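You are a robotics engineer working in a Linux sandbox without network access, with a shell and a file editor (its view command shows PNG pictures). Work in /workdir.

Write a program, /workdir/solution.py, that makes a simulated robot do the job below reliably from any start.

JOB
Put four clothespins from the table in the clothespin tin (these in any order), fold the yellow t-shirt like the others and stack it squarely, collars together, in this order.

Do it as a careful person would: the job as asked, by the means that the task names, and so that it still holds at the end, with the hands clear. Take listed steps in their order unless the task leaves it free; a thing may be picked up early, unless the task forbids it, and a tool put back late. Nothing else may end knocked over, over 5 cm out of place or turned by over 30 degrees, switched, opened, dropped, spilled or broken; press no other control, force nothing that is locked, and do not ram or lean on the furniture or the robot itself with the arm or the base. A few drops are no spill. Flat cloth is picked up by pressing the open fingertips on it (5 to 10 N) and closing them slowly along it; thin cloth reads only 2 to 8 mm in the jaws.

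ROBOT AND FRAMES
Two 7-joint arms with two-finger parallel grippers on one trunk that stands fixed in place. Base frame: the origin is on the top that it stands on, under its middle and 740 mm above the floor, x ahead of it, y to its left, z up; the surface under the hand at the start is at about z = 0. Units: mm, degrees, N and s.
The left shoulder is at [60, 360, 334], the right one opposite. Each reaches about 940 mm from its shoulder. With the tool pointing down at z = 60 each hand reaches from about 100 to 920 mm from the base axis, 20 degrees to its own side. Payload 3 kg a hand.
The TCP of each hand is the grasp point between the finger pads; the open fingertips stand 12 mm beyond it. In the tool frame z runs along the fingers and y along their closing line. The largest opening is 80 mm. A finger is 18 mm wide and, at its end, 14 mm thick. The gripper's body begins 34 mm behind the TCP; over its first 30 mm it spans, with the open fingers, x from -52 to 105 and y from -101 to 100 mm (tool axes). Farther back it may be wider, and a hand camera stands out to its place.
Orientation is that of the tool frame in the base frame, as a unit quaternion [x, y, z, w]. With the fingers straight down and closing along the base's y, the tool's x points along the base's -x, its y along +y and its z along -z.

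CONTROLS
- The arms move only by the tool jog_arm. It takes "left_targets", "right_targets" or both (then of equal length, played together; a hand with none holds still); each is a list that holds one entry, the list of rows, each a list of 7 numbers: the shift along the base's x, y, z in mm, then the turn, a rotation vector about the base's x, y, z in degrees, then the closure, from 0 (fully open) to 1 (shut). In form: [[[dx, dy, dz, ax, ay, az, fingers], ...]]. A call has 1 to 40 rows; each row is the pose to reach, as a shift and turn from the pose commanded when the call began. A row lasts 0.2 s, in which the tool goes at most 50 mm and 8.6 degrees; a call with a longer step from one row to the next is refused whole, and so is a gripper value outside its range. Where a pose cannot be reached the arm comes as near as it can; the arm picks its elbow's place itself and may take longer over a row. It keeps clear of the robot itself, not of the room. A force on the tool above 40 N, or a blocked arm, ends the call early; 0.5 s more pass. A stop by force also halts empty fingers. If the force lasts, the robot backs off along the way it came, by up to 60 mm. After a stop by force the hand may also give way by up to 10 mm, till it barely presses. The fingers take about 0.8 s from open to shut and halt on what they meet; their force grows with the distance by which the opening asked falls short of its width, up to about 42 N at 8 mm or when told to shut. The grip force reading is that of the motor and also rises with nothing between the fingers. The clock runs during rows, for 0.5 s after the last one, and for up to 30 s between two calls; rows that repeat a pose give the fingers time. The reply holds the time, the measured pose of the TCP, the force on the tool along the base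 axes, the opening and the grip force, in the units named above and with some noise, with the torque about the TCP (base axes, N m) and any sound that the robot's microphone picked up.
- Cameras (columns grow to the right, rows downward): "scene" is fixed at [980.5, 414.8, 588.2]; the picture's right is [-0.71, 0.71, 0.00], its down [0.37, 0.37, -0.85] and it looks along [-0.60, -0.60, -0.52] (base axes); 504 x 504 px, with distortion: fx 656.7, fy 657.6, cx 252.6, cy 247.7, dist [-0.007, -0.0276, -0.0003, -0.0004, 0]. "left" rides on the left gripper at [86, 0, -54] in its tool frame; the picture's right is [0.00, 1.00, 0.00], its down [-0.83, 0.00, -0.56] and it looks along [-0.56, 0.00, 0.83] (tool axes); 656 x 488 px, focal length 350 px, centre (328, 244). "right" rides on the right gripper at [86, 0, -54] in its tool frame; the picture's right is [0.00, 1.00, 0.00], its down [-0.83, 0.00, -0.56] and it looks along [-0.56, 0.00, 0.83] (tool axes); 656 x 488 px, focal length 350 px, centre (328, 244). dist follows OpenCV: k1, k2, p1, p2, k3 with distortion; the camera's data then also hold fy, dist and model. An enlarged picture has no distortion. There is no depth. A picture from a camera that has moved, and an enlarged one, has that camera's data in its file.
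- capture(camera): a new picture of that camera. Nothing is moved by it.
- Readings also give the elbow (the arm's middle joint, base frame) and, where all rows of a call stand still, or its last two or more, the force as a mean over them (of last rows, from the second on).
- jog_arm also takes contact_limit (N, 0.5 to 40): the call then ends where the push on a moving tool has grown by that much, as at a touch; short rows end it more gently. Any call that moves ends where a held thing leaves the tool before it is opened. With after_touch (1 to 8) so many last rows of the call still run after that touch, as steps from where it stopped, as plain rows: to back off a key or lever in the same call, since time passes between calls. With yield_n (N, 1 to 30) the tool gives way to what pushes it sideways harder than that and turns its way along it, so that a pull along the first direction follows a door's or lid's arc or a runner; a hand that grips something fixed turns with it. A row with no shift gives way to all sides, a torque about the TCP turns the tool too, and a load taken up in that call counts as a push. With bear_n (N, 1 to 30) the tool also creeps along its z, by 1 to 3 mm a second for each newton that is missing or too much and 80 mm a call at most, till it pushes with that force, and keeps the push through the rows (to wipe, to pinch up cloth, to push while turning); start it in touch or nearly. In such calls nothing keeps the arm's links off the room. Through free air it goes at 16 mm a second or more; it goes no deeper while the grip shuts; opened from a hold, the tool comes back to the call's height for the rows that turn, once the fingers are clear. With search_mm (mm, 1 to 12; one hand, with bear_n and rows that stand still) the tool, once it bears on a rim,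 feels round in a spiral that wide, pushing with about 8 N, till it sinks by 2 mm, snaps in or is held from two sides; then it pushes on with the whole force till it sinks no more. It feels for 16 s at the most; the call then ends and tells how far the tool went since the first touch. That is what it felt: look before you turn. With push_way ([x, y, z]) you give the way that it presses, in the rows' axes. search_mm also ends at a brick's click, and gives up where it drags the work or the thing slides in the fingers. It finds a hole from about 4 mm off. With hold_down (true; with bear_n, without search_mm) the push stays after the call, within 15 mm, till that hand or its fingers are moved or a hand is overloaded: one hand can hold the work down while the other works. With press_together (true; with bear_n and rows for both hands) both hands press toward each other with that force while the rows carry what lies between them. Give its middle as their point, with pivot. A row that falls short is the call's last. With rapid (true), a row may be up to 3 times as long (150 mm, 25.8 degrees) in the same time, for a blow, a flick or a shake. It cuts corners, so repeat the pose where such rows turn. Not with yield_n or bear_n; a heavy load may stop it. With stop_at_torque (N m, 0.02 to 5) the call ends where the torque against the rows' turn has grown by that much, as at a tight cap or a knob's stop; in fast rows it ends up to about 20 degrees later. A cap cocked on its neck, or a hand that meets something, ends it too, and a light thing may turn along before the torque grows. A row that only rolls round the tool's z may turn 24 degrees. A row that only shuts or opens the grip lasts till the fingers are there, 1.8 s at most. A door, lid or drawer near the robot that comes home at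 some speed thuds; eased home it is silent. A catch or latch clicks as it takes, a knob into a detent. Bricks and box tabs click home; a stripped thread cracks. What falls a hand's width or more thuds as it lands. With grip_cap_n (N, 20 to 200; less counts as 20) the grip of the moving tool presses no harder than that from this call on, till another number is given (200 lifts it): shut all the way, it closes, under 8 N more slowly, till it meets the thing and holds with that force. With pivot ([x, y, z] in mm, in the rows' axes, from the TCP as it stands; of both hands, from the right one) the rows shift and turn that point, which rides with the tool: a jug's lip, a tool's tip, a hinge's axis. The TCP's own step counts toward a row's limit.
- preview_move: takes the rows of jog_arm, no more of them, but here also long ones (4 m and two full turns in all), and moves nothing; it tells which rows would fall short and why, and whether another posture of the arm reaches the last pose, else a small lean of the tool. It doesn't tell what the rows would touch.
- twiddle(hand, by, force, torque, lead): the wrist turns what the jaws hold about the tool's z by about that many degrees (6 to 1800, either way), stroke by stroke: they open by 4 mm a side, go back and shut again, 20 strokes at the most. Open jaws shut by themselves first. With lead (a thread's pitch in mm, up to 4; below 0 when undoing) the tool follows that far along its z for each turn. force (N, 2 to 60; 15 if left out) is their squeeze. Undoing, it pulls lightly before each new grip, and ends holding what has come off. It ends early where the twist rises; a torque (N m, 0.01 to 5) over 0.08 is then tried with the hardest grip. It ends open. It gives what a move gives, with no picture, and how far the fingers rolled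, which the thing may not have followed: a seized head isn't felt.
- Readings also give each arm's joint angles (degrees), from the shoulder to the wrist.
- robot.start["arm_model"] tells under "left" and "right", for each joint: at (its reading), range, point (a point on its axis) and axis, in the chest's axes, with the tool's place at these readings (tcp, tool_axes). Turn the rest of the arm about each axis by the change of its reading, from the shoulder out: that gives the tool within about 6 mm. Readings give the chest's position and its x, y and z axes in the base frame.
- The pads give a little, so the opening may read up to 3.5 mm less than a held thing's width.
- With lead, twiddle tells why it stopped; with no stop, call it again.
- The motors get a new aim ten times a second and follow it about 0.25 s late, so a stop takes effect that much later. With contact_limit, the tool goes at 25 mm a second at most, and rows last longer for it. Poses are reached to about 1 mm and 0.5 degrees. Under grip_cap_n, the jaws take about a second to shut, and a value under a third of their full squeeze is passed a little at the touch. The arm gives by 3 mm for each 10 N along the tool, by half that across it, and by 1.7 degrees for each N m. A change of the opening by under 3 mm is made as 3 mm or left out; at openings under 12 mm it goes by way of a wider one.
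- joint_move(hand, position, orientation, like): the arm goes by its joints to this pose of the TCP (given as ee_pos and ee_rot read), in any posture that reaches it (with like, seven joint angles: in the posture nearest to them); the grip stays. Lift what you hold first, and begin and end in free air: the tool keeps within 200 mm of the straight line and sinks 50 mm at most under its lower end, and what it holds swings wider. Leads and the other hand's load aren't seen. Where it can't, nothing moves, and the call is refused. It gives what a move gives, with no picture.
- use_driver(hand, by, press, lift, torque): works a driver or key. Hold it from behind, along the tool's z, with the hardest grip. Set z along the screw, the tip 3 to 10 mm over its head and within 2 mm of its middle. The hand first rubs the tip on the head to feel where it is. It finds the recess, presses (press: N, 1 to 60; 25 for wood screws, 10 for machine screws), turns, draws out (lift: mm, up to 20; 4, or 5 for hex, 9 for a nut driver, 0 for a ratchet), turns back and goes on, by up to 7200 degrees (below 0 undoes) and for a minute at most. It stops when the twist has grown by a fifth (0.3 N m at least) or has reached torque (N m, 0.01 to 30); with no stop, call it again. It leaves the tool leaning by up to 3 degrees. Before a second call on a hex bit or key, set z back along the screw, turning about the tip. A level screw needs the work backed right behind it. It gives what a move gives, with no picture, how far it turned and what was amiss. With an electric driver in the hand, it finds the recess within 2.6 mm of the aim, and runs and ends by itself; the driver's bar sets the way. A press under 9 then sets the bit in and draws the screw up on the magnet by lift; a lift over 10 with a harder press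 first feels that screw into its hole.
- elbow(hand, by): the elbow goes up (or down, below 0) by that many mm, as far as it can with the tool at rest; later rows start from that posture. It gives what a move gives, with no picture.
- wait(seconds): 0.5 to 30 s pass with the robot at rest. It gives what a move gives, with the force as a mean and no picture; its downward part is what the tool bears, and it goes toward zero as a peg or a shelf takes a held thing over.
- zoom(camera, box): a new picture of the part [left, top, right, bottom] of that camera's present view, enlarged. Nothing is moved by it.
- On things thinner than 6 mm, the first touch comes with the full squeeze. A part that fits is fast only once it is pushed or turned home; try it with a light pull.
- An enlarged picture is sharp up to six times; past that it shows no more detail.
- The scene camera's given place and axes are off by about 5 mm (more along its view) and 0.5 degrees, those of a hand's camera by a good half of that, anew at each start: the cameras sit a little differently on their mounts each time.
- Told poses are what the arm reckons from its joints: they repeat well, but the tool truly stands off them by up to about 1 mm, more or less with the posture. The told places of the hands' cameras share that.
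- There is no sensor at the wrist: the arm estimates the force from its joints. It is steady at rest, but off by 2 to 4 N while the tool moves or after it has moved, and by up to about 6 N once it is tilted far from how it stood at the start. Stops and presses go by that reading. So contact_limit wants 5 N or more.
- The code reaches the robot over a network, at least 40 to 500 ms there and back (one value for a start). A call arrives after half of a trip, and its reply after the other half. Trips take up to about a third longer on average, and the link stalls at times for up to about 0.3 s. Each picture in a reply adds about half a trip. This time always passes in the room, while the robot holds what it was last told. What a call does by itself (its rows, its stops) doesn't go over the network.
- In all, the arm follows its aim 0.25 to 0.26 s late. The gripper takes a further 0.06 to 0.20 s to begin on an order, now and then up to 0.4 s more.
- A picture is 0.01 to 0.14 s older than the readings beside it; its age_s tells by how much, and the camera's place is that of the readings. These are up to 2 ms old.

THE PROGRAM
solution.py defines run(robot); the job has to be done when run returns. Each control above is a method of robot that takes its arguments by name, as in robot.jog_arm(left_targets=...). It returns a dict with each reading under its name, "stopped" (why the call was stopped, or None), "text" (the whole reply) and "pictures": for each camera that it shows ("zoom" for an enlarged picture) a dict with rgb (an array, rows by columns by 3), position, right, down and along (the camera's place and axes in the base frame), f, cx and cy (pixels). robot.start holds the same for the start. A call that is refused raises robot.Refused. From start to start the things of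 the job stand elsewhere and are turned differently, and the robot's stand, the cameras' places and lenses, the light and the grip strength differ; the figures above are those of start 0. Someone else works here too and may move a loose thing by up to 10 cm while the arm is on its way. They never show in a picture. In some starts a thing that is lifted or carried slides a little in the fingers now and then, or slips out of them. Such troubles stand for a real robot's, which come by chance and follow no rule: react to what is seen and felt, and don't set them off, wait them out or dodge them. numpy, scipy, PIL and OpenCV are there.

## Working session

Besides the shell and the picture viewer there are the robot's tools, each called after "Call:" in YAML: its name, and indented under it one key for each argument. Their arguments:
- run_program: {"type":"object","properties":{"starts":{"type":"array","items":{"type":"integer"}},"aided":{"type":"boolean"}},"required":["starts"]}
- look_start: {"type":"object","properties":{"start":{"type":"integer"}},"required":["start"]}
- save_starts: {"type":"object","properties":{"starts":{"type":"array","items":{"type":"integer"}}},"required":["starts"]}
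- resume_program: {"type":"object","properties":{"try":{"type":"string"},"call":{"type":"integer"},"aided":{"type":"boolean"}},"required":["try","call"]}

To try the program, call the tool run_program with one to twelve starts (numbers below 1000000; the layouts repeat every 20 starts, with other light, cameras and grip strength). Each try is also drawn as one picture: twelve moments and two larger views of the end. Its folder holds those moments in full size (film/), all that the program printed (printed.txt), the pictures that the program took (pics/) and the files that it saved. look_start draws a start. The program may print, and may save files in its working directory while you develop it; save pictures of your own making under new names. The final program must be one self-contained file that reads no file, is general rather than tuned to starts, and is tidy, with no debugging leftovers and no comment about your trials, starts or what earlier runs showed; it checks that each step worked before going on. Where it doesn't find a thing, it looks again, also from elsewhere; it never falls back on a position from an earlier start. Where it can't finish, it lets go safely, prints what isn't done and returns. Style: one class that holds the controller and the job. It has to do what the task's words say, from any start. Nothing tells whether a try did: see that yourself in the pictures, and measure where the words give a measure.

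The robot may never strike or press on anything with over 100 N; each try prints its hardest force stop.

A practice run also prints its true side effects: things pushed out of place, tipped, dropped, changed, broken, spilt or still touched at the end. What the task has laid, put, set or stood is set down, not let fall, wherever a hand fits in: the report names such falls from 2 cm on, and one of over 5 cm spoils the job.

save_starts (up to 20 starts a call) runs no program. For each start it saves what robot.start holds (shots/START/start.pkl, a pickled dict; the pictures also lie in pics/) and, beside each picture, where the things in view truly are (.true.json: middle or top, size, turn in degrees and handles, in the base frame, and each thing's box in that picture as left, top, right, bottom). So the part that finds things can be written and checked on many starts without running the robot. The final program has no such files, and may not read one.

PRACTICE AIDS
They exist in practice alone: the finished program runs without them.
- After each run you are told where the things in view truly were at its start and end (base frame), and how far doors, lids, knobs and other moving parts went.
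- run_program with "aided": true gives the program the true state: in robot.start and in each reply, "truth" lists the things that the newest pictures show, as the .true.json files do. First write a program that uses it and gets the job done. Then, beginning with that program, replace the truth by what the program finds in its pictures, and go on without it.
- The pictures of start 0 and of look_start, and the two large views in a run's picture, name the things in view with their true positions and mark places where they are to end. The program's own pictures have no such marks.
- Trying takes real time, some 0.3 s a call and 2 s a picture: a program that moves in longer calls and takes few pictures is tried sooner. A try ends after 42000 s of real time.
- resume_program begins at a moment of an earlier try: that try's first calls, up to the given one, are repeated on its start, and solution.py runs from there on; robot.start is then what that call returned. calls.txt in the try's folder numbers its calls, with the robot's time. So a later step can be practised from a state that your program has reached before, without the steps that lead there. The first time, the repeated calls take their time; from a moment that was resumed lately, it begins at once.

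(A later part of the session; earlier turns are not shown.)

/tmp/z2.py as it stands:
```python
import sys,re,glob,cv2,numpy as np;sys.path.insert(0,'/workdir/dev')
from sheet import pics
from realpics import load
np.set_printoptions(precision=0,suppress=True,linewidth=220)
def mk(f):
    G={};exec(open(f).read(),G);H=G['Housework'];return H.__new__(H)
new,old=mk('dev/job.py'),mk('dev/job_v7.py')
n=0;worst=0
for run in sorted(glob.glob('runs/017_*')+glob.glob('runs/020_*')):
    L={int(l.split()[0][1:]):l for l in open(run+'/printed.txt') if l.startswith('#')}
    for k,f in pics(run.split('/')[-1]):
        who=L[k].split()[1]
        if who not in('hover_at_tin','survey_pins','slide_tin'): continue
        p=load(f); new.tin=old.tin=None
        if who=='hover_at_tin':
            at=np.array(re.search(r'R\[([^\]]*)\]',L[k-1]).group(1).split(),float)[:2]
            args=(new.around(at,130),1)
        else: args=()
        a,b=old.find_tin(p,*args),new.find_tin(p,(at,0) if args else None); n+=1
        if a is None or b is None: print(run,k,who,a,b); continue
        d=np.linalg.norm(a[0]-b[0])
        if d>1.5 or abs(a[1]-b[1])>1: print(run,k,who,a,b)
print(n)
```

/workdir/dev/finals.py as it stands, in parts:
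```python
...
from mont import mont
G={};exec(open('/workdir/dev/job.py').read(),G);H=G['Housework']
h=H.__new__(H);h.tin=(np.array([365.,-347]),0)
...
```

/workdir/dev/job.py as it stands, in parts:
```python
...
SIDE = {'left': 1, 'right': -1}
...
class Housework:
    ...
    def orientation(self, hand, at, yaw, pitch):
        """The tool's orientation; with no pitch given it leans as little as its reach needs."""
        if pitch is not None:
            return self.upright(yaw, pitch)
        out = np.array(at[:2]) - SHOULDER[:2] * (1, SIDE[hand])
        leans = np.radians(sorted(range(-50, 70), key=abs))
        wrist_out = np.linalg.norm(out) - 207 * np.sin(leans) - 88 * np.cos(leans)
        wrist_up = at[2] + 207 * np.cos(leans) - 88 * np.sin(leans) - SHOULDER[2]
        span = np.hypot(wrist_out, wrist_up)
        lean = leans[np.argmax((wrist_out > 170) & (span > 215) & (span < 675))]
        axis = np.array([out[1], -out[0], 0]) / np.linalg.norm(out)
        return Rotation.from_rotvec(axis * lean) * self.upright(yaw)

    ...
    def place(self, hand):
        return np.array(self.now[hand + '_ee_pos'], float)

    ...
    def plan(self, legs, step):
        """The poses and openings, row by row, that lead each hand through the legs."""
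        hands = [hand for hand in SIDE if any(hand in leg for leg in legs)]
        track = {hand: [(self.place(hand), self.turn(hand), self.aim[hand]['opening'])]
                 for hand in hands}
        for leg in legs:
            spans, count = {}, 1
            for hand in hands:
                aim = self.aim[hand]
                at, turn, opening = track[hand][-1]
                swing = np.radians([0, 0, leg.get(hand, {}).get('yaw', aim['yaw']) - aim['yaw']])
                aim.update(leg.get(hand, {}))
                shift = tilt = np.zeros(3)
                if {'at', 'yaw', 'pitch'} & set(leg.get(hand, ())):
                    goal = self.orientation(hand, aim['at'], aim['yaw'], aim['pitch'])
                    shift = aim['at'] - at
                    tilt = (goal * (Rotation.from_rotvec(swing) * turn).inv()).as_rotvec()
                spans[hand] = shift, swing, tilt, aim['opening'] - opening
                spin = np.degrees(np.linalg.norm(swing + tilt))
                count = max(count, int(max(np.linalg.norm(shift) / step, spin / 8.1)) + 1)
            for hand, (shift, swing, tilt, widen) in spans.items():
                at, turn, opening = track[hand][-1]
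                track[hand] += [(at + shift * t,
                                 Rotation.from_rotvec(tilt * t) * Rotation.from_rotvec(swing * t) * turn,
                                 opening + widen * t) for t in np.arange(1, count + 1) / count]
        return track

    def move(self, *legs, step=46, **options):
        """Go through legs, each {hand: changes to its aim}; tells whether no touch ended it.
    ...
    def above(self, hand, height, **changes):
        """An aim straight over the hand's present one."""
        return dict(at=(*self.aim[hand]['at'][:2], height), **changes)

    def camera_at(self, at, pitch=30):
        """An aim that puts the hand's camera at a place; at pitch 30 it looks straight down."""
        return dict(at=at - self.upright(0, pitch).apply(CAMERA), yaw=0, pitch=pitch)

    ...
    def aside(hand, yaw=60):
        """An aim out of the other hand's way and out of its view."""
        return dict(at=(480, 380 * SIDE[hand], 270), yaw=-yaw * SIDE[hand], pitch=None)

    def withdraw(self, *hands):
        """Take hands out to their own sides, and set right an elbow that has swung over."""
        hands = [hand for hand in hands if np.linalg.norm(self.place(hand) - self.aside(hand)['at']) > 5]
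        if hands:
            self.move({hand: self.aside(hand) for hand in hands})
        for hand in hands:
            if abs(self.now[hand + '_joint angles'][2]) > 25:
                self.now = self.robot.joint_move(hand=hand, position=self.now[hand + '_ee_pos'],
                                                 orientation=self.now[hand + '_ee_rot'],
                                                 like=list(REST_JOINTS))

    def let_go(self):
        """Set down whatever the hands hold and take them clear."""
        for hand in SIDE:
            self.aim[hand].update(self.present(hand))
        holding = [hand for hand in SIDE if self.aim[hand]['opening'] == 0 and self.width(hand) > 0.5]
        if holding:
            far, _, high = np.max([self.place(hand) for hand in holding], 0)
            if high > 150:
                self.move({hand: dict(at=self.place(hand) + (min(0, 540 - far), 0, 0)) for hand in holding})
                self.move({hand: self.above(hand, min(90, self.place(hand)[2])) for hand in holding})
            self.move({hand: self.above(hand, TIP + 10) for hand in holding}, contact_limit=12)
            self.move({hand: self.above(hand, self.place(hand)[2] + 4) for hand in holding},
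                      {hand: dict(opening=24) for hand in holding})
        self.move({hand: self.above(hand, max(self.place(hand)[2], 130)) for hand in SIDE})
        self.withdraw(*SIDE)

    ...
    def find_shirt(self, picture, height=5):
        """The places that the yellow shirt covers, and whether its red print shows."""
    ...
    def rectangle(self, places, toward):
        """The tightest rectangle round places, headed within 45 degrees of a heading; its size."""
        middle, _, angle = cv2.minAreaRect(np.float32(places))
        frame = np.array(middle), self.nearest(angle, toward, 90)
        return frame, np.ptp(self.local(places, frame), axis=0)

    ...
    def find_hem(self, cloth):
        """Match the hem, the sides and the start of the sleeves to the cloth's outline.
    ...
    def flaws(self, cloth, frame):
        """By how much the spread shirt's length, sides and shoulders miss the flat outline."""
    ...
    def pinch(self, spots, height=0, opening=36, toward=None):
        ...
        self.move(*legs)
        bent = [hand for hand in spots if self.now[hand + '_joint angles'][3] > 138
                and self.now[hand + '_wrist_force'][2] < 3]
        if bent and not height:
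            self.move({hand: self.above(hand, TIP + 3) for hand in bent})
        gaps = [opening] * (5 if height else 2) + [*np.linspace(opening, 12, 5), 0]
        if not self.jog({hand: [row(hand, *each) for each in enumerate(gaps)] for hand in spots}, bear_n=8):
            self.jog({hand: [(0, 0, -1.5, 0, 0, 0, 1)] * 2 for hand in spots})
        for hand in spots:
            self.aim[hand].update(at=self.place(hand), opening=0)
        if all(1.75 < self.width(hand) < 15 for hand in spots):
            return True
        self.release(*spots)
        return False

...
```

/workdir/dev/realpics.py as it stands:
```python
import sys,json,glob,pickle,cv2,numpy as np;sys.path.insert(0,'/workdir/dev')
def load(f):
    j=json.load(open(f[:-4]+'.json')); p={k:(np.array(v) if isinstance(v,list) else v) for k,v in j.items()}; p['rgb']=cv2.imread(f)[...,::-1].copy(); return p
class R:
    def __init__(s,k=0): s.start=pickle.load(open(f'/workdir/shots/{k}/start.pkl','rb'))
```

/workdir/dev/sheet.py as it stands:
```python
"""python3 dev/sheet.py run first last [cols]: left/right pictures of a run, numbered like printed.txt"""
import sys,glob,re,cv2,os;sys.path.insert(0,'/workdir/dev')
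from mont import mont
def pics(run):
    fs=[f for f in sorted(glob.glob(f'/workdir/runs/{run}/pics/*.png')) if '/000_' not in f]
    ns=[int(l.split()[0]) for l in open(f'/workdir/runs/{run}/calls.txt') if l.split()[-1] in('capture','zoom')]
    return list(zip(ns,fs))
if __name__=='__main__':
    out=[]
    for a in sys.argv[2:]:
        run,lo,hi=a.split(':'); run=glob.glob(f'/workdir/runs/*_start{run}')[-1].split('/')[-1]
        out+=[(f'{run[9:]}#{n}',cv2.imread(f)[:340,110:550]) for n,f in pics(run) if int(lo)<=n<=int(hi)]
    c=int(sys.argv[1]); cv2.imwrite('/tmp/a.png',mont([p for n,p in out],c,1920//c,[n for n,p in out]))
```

```bash
cd /workdir; cp dev/job_v8.py solution.py; cut -c1-420 runs/022_start190/printed.txt | head -80; grep -h -A1 ' fold_over ' runs/017_*/printed.txt runs/020_*/printed.txt | grep release | awk '{print}' | grep -E 'L\[(1|2)[0-9][0-9]\.' | cut -c1-220 | head -40
```

```text
clock: 282.6
left_ee_pos: [207.9, 93.8, 30.7]
left_ee_rot: [0.71, 0.705, 0.0, 0.0]
left_wrist_force: [-0.2, -1.9, 1.9]
left_torque: [0.12, -0.1, 0.06]
left_grip_width: 4.4
left_grip_force: 20.1
left_joint angles: [43.5, 14.0, 3.8, 165.3, -53.3, 1.2, 10.2]
left_elbow: [170.1, 248.0, 621.1]
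right_ee_pos: [198.6, -51.7, 30.6]
right_ee_rot: [-0.706, 0.708, 0.0, -0.001]
right_wrist_force: [-2.2, 1.7, 2.0]
right_torque: [-0.23, -0.24, 0.03]
right_grip_width: 4.7
right_grip_force: 20.3
right_joint angles: [55.8, 14.8, 3.8, 163.3, -24.1, 2.3, -6.3]
right_elbow: [146.1, -224.0, 619.0]
left joints allow a turn about the tool's z of: [240.0, -200.0]
right joints allow a turn about the tool's z of: [190.0, -240.0]
chest position: [0.1, -0.1, 334.0]
chest axes: [[1.0, 0.0, 0.0], [0.0, 1.0, 0.0], [0.0, 0.0, 1.0]]
{'left': {'at': [59.21, -23.33, -33.31, 142.49, -14.82, 58.22, 36.05], 'range': [[-164.0, 164.0], [-99.0, 99.0], [-164.0, 164.0], [6.0, 174.0], [-164.0, 164.0], [-33.0, 179.0], [-209.0, 119.0]], 'point': [[60.0, 360.0, 0.0], [60.0, 360.0, 0.0], [-4.1, 467.5, 290.2], [67.3, 436.3, 317.5], [377.6, 236.6, 183.0], [377.6, 236.6, 183.0], [448.7, 184.8, 76.0]], 'axis': [[0.0, 0.0, -1.0], [0.8591, 0.5119, 0.0], [0.2027, -0.
{'left': {'at': array([208.,  94.,  31.]), 'yaw': np.float64(-90.4049154844364), 'pitch': 0, 'opening': 0.0}, 'right': {'at': array([199., -52.,  31.]), 'yaw': np.float64(89.83786138229311), 'pitch': 0, 'opening': 0.0}}
PREVIEW left (0, 0, 85) every row is in reach
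PREVIEW right (0, 0, 85) every row is in reach
PREVIEW left (30, 0, 85) every row is in reach
PREVIEW right (30, 0, 85) every row is in reach
PREVIEW left (60, 0, 85) every row is in reach
PREVIEW right (60, 0, 85) every row is in reach
PREVIEW left (0, -30, 85) every row is in reach
PREVIEW right (0, -30, 85) every row is in reach
PREVIEW left (0, 40, 85) left hand would fall short: row 1 (row 1: joint 4 at its end (1 is at the shoulder); short by 56.0 mm and 0.0 degrees; another posture of the arm reaches the last pose)
PREVIEW right (0, 40, 85) every row is in reach
PREVIEW left (-46, 0, 8) every row is in reach
PREVIEW right (-46, 0, 8) every row is in reach
#1 release jog_arm real18 t=287.4 5r  L[181.  95.  68.] w34.3 F[-2. -1.  0.] j[ -5.   2.  65. 174. -17.   6. -13.] R[175. -52.  76.] w33.5 F[-2.  1. -1.] j[ 47.   2.  21. 168.  -4.  10. -18.]  left hand out of reach, approached as far as the arm can: row 4 (row 4: joint 4 at its end (1 is at the shoulder); short by 10.0 mm and 0.0 degrees)
ERR a move fell short: None
clock: 287.4
left_ee_pos: [180.6, 94.8, 67.7]
left_ee_rot: [0.709, 0.705, 0.0, 0.0]
left_wrist_force: [-1.6, -1.0, 0.0]
left_torque: [0.02, -0.09, 0.03]
left_grip_width: 34.3
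left_grip_force: 0.0
left_joint angles: [-4.8, 1.8, 65.0, 173.7, -17.3, 5.8, -13.0]
left_elbow: [111.0, 288.9, 648.9]
left hand out of reach, approached as far as the arm can: row 4 (row 4: joint 4 at its end (1 is at the shoulder); short by 10.0 mm and 0.0 degrees)
right_ee_pos: [175.4, -51.7, 76.4]
right_ee_rot: [-0.706, 0.708, 0.001, -0.002]
right_wrist_force: [-1.9, 1.3, -0.7]
right_torque: [-0.06, -0.39, 0.07]
right_grip_width: 33.5
right_grip_force: 0.1
right_joint angles: [47.1, 2.0, 21.2, 167.9, -3.5, 10.3, -18.0]
right_elbow: [97.9, -275.0, 647.0]
left joints allow a turn about the tool's z of: [0.0, -130.0]
right joints allow a turn about the tool's z of: [140.0, -190.0]
chest position: [0.1, -0.1, 334.0]
chest axes: [[1.0, 0.0, 0.0], [0.0, 1.0, 0.0], [0.0, 0.0, 1.0]]
#2 let_go jog_arm real1 t=288.3 2r  L[181.  95.  68.] w34.3 F[ 0. -1.  0.] j[-14.   2.  74. 174. -15.   6. -14.] R[176. -51. 104.] w33.5 F[-1.  1. -1.] j[ 49.  -5.  22. 168.   7.  17. -26.]  left hand out of reach, approached as far as the arm can: row 1 (row 1: joint 4 at its end (1 is at the shoulder); short by 30.0 mm and 2.0 degrees)
ERR a move fell short: None
clock: 288.3
left_ee_pos: [180.7, 94.8, 68.4]
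left_ee_rot: [0.709, 0.705, 0.0, 0.0]
left_wrist_force: [0.1, -0.8, 0.0]
left_torque: [0.15, -0.1, 0.06]
left_grip_width: 34.3
left_grip_force: 0.0
left_joint angles: [-13.7, 1.6, 74.4, 173.8, -15.4, 6.0, -14.3]
left_elbow: [109.0, 290.1, 649.2]
left hand out of reach, approached as far as the arm can: row 1 (row 1: joint 4 at its end (1 is at the shoulder); short by 30.0 mm and 2.0 degrees)
right_ee_pos: [175.6, -51.3, 103.5]
right_ee_rot: [-0.706, 0.708, 0.001, -0.002]
right_wrist_force: [-1.3, 0.9, -0.9]
right_torque: [-0.08, -0.32, 0.09]
right_grip_width: 33.5
right_grip_force: 0.0
right_joint angles: [49.2, -5.3, 22.4, 168.5, 7.4, 16.6, -25.5]
right_elbow: [66.9, -304.0, 656.1]
left joints allow a turn about the tool's z of: [10.0, -130.0]
#124 release jog_arm real37 t=283.0 4r  L[280. -23. 111.] w33.8 F[ 0. -0. -0.] j[ 29.   9.  29. 149. -10.  24.  69.] R[551.   7. 109.] w34.0 F[-4. -0. -0.] j[ 31.  29.   6. 113.  -5.  38.  38.]  
#131 release jog_arm real76 t=309.4 4r  L[214.  77. 118.] w34.2 F[-0. -1. -1.] j[ 30. -12.  37. 170.  20.  21. -35.] R[213. -71. 119.] w33.7 F[-1. -0.  1.] j[ 51. -10.  13. 169.   6.  20. -40.]  
#124 release jog_arm real30 t=290.2 4r  L[299. -32. 110.] w33.8 F[ 1.  1. -2.] j[ 24.  12.  32. 145. -14.  25.  68.] R[599.  32. 108.] w34.0 F[-1. -1.  0.] j[ 31.  37.   5. 100.  -4.  44.  39.]  
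#131 release jog_arm real19 t=313.0 4r  L[238.  66. 120.] w33.6 F[-1.  0. -1.] j[ 13. -10.  52. 166.  21.  22. -50.] R[245. -80. 120.] w34.4 F[-1.  1.  0.] j[ 42.  -8.  16. 168.   6.  20. -34.]  
#119 release jog_arm real36 t=302.1 4r  L[226.  66. 117.] w33.8 F[-1.  0. -1.] j[ 32.  -8.  32. 167.  13.  20. -34.] R[247. -78. 119.] w33.8 F[1. 1. 2.] j[ 18. -10.  43. 167.  19.  21. -51.]  
#123 release jog_arm real22 t=322.3 4r  L[284. -26. 111.] w33.5 F[ 1.  0. -0.] j[ 24.  10.  34. 148. -14.  24.  70.] R[587. -12. 111.] w33.9 F[-0. -1.  1.] j[ 24.  32.  10. 109.  -8.  40.  39.]  
#130 release jog_arm real25 t=344.1 5r  L[198.  64. 118.] w33.9 F[-1. -0. -0.] j[ 41. -10.  28. 169.  14.  20. -30.] R[201. -81. 119.] w33.9 F[-0. -1. -1.] j[ 47. -12.  20. 172.  12.  20. -39.]  
#251 release jog_arm real24 t=740.7 5r  L[210.  70. 119.] w33.5 F[-1.  0. -1.] j[ 23. -12.  47. 168.  25.  22. -51.] R[211. -75. 118.] w33.9 F[-1. -1.  0.] j[ 48. -10.  17. 170.   9.  20. -27.]  
#128 release jog_arm real21 t=301.1 4r  L[299. -24. 111.] w33.8 F[0. 1. 0.] j[ 30.  10.  27. 146. -11.  25.  70.] R[579.  59. 109.] w33.4 F[ 1. -1.  1.] j[ 30.  37.   9. 100.  -8.  43.  40.]  
#135 release jog_arm real16 t=321.1 4r  L[228.  69. 119.] w33.4 F[-1. -1. -1.] j[ 26.  -9.  39. 167.  17.  21. -37.] R[232. -78. 119.] w33.8 F[ 0. -2.  1.] j[ 43.  -9.  18. 169.   8.  20. -42.]  
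#120 release jog_arm real64 t=236.7 4r  L[291. -41. 111.] w34.1 F[ 1.  1. -0.] j[ 30.  12.  28. 144. -12.  26.  66.] R[620. -48. 109.] w34.5 F[0. 1. 1.] j[ 29.  33.  -0. 107.   0.  40.  31.]  
#127 release jog_arm real28 t=257.2 4r  L[234.  64. 118.] w34.3 F[ 1. -0. -1.] j[  4. -12.  63. 165.  28.  23. -57.] R[240. -81. 119.] w33.5 F[-0. -0. -1.] j[ 52.  -8.   6. 168.   2.  20. -27.]  
#163 release jog_arm real50 t=377.1 4r  L[295. -12. 110.] w33.5 F[-1. -1. -2.] j[ 26.   9.  30. 149. -11.  24.  69.] R[553.  -2. 110.] w34.5 F[-0. -1.  1.] j[ 26.  29.  10. 114.  -8.  38.  38.]  
#170 release jog_arm real60 t=403.1 5r  L[192.  73. 118.] w34.3 F[-1. -1. -1.] j[ 38. -12.  34. 171.  19.  21. -34.] R[200. -72. 119.] w33.7 F[-0. -1.  0.] j[ 45. -11.  23. 170.  13.  20. -39.]  
#278 release jog_arm real54 t=727.6 4r  L[294. -43. 111.] w33.9 F[ 0.  0. -1.] j[ 28.  12.  30. 144. -15.  26.  70.] R[598.  24. 109.] w34.1 F[ 0. -1.  2.] j[ 33.  36.   3. 102.  -3.  42.  37.]  
#285 release jog_arm real41 t=750.0 5r  L[224.  59. 119.] w34.1 F[-1. -1. -1.] j[ 12. -11.  56. 166.  24.  23. -51.] R[233. -86. 118.] w33.8 F[-0. -1.  0.] j[ 47. -10.  13. 170.   7.  20. -31.]  
#111 release jog_arm real14 t=234.5 4r  L[291. -31. 111.] w33.6 F[ 1. -0.  1.] j[ 31.  10.  26. 146. -12.  25.  66.] R[599.  13. 109.] w34.0 F[ 0.  2. -0.] j[ 26.  35.  10. 103.  -9.  42.  42.]  
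#118 release jog_arm real16 t=257.2 4r  L[223.  73. 119.] w34.4 F[ 0. -1.  0.] j[ 22. -11.  44. 168.  21.  22. -51.] R[224. -72. 119.] w34.0 F[0. 4. 0.] j[ 44.  -9.  18. 168.   8.  20. -28.]  
#123 release jog_arm real47 t=280.0 4r  L[293. -26. 111.] w33.9 F[-2.  1. -2.] j[ 22.  11.  35. 147. -15.  25.  72.] R[618.  19. 110.] w34.3 F[-1. -1.  0.] j[29. 38.  6. 98. -5. 44. 35.]  
#130 release jog_arm real58 t=305.1 4r  L[231.  74. 118.] w34.3 F[-1. -0. -3.] j[ 17. -11.  48. 168.  24.  21. -42.] R[230. -71. 118.] w33.9 F[-3. -1. -2.] j[ 46.  -8.  15. 168.   6.  20. -39.]  
#124 release jog_arm real23 t=287.1 4r  L[276. -14. 110.] w34.2 F[-0. -0. -2.] j[ 22.   8.  35. 150. -12.  24.  72.] R[590.  28. 109.] w34.2 F[ 2.  1. -0.] j[ 31.  35.   5. 103.  -4.  42.  35.]  
#131 release jog_arm real16 t=308.6 5r  L[218.  82. 118.] w34.2 F[ 1. -2. -3.] j[ 26. -12.  41. 170.  23.  21. -42.] R[227. -63. 119.] w34.2 F[ 0. -0.  0.] j[ 44.  -8.  18. 167.   7.  21. -38.]  
#123 release jog_arm real15 t=255.1 4r  L[234.  69. 119.] w34.2 F[0. 0. 0.] j[ 16. -10.  49. 166.  22.  22. -43.] R[232. -78. 119.] w33.4 F[-1. -2.  0.] j[ 49.  -9.  12. 168.   6.  20. -39.]  
#198 release jog_arm real21 t=548.2 4r  L[287. -32. 112.] w34.1 F[-0. -1.  0.] j[ 24.  11.  33. 146. -13.  26.  78.] R[587.  46. 110.] w33.8 F[-0.  2. -2.] j[ 31.  36.   7. 100.  -6.  44.  32.]  stops so far: 1
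#205 release jog_arm real36 t=568.8 4r  L[205.  50. 118.] w33.8 F[ 1. -2.  1.] j[ 33.  -8.  36. 166.  14.  21. -22.] R[232. -95. 120.] w33.8 F[-2.  0. -3.] j[ 44. -11.  15. 171.   9.  20. -52.]  stops so far: 1
#355 release jog_arm real21 t=1041.6 4r  L[294. -25. 111.] w34.1 F[-0. -1. -0.] j[ 23.  11.  34. 146. -14.  25.  67.] R[608. -34. 109.] w34.4 F[-2.  1. -2.] j[ 19.  33.  13. 107. -11.  41.  40.]  stops so far: 1
#362 release jog_arm real15 t=1062.2 4r  L[227.  80. 118.] w33.8 F[ 0. -0. -0.] j[ 30. -10.  34. 169.  17.  21. -47.] R[226. -66. 118.] w33.5 F[-1.  0. -2.] j[ 38.  -8.  26. 167.  10.  21. -33.]  stops so far: 1
```

```bash
cd /workdir; python3 - <<'E'
s=open('dev/job.py').read()
def rep(a,b):
    global s
    assert s.count(a)==1,a
    s=s.replace(a,b)
rep("(span > 215)","(span > 225)")
rep('''    def camera_at(self''','''    def ahead(self, hand, least, height):
        """An aim at least this far ahead and this high: near its shoulder an arm is too bent to rise."""
        return dict(at=np.maximum(self.place(hand), (least, -np.inf, height)))

    def camera_at(self''')
rep('''        if hands:
            self.move({hand: self.aside(hand) for hand in hands})
''','''        if hands:
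            self.move({hand: self.ahead(hand, 330, 150) for hand in hands if self.place(hand)[0] < 330},
                      {hand: self.aside(hand) for hand in hands})
''')
rep("self.move({hand: self.above(hand, max(self.place(hand)[2], 130)) for hand in SIDE})","self.move({hand: self.ahead(hand, 260, 130) for hand in SIDE})")
rep("        for leg in legs:\n            spans","        for leg in filter(None, legs):\n            spans")
rep('''        for hand in spots:
            self.aim[hand].update(at=self.place(hand), opening=0)
''','''        for hand, (_, _, pitch) in spots.items():
            self.aim[hand].update(at=self.place(hand), opening=0, pitch=pitch or None)
''')
open('dev/job.py','w').write(s)
E
cat dev/arm.py | head -80; grep -n "slack" dev/fake.py | head
```

```text
import numpy as np
SIDE={'left':1,'right':-1}
def nrm(v): return v/np.maximum(np.linalg.norm(v,axis=-1,keepdims=True),1e-9)
def dot(a,b): return (a*b).sum(-1,keepdims=True)
HAND_BALLS=np.array([[0,-68,-66,40],[0,-23,-66,40],[0,23,-66,40],[0,68,-66,40],[-32,0,-58,26],[88,0,-58,26],[55,0,-85,22],[0,0,-12,26],[0,0,-120,52],[0,0,-165,56],[0,0,-215,56],[0,0,-245,50]],float)
def arm(hand,p,R):
    """p (n,3), R (n,3,3) -> balls (n,k,4), slack (n,) of reach/joint limits (>0 ok)"""
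    S=np.array([60,360*SIDE[hand],333.]); z=R[:,:,2]; P7=p-207*z; up=np.array([0,0,1.])
    u=nrm((P7-S)*[1,1,0])
    for _ in range(4):
        W=P7-88*u; d=np.linalg.norm(W-S,axis=1,keepdims=True); e=(W-S)/d
        n=nrm(np.cross(up,e)); v=np.cross(e,n)
        a=(326.6**2-392.8**2+d*d)/(2*d); E=S+a*e+np.sqrt(np.maximum(326.6**2-a*a,0))*v
        f=nrm(W-E); f=0.978*f+0.21*np.cross(n,f)
        k=np.cross(f,z); k=nrm(k*np.sign(dot(k,n))+0.1*n); u=nrm(np.cross(z,k))
    j6=np.degrees(np.arctan2(dot(np.cross(f,z),k),dot(f,z)))[:,0]
    yaw=np.degrees(np.arctan2(dot(R[:,:,0],k),dot(-R[:,:,0],u)))[:,0]
    j7=(-yaw*SIDE[hand]+209+0)%360-209
    slack=np.min([d[:,0]-215,705-d[:,0],3*(j6+25),3*(170-j6),3*(112-j7),3*(j7+200)],axis=0)
    pts=[S*[1,1,0.25]+0*p,S*[1,1,0.62]+0*p,S+0*p,(S+E)/2,E,E*.75+W*.25,(E+W)/2,E*.25+W*.75,W]
    rad=[95,80,95,75,85,70,65,75,75]
    B=np.concatenate([np.stack(pts,1),p[:,None]+np.einsum('nij,kj->nki',R,HAND_BALLS[:,:3])],1)
    return np.concatenate([B,np.broadcast_to(np.r_[rad,HAND_BALLS[:,3]][None,:,None],B.shape[:2]+(1,))],2),slack,dict(E=E,j6=j6,j7=j7,d=d[:,0])
def gap(A,B):
    D=np.linalg.norm(A[:,:,None,:3]-B[:,None,:,:3],axis=-1)-A[:,:,None,3]-B[:,None,:,3]
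    return D.min((1,2))
88:                if M[h][1][0]<0: s.note(f'slack {h} {M[h][1][0]:.0f} {s.p[h].round()} '+str({k:round(float(v[0])) for k,v in M[h][2].items() if k!='E'}))
```

```bash
cd /workdir; cat > /tmp/z6.py <<'E'
exec(open('/tmp/z2.py').read().split('n=0;')[0])
new.tin=(np.array([365.,-347]),0)
for run in sorted(glob.glob('runs/021_*')):
    print(run); T={int(l.split()[0]):l.split()[1] for l in open(run+'/calls.txt')}
    for k,f in pics(run.split('/')[-1]):
        p=load(f)
        if 'left' not in f or abs(p['position']-(480,70,590)).max()>15: continue
        c,up=new.find_shirt(p,5); fr,r=new.find_hem(c)
        if r>0.5 and new.rectangle(c,0)[1].min()>340: print('   ',k,T[k],'up' if up else '  ',fr[0],round(fr[1]),'%.2f'%r,np.round(new.flaws(c,fr)),len(c)*4)
E
OMP_NUM_THREADS=2 timeout 560 python3 /tmp/z6.py
```

```text
runs/021_start181
    116 273.2    [264.  -2.] 2 1.04 [10.  6.  6.] 135504
runs/021_start183
    101 205.7    [265.   1.] -1 1.07 [-15.   8.   9.] 145204
runs/021_start185
    114 228.0    [268.   9.] 1 1.04 [-4.  5.  9.] 140304
runs/021_start187
    163 378.1    [266.   2.] 2 1.09 [-5.  6.  9.] 140480
    170 400.9    [675. -74.] 159 0.61 [  5.  32. 177.] 110756
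runs/021_start189
    103 245.8    [274.  -4.] 2 1.06 [-1.  7.  6.] 137328
runs/021_start190
    111 227.6    [253.  18.] -3 1.01 [ 2. 12. 13.] 140844
runs/021_start191
    110 234.0    [272.   1.] 0 1.09 [ 3.  4. 10.] 135180
runs/021_start192
    96 197.7 up [357.   4.] -1 0.96 [76.  3. 51.] 110248
    116 263.6    [246.   7.] 1 1.05 [-1.  7.  7.] 140324
runs/021_start196
    110 211.3    [273.  -2.] 1 1.09 [-1.  5. 11.] 138712
runs/021_start197
    103 203.7    [260.  -6.] 4 0.99 [-9.  9. 10.] 139716
runs/021_start198
    128 288.7    [273.  -6.] 4 1.03 [31. 12. 11.] 129144
    136 315.6    [269.  -9.] 4 1.09 [-5.  5.  7.] 141652
runs/021_start199
    125 284.0    [274.   6.] 4 0.95 [28. 14. 15.] 126652
    134 310.6    [263.  12.] 6 0.86 [28. 18. 11.] 128932
    143 338.0    [272.   9.] 8 0.80 [44. 14. 10.] 123056
    152 365.2    [258.   7.] 7 0.73 [43. 48.  9.] 118976
    228 590.8    [282.   6.] 3 1.10 [9. 3. 9.] 132156
```

```bash
cd /workdir; wc -l dev/job.py solution.py; diff dev/job.py dev/job_v8.py; python3 -m py_compile dev/job.py && echo ok
```

```text
  1079 dev/job.py
  1074 solution.py
  2153 total
74c74
<         lean = leans[np.argmax((wrist_out > 170) & (span > 225) & (span < 675))]
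---
>         lean = leans[np.argmax((wrist_out > 170) & (span > 215) & (span < 675))]
105c105
<         for leg in filter(None, legs):
---
>         for leg in legs:
154,157d153
<     def ahead(self, hand, least, height):
<         """An aim at least this far ahead and this high: near its shoulder an arm is too bent to rise."""
<         return dict(at=np.maximum(self.place(hand), (least, -np.inf, height)))
< 
171,172c167
<             self.move({hand: self.ahead(hand, 330, 150) for hand in hands if self.place(hand)[0] < 330},
<                       {hand: self.aside(hand) for hand in hands})
---
>             self.move({hand: self.aside(hand) for hand in hands})
192c187
<         self.move({hand: self.ahead(hand, 260, 130) for hand in SIDE})
---
>         self.move({hand: self.above(hand, max(self.place(hand)[2], 130)) for hand in SIDE})
704,705c699,700
<         for hand, (_, _, pitch) in spots.items():
<             self.aim[hand].update(at=self.place(hand), opening=0, pitch=pitch or None)
---
>         for hand in spots:
>             self.aim[hand].update(at=self.place(hand), opening=0)
ok
```

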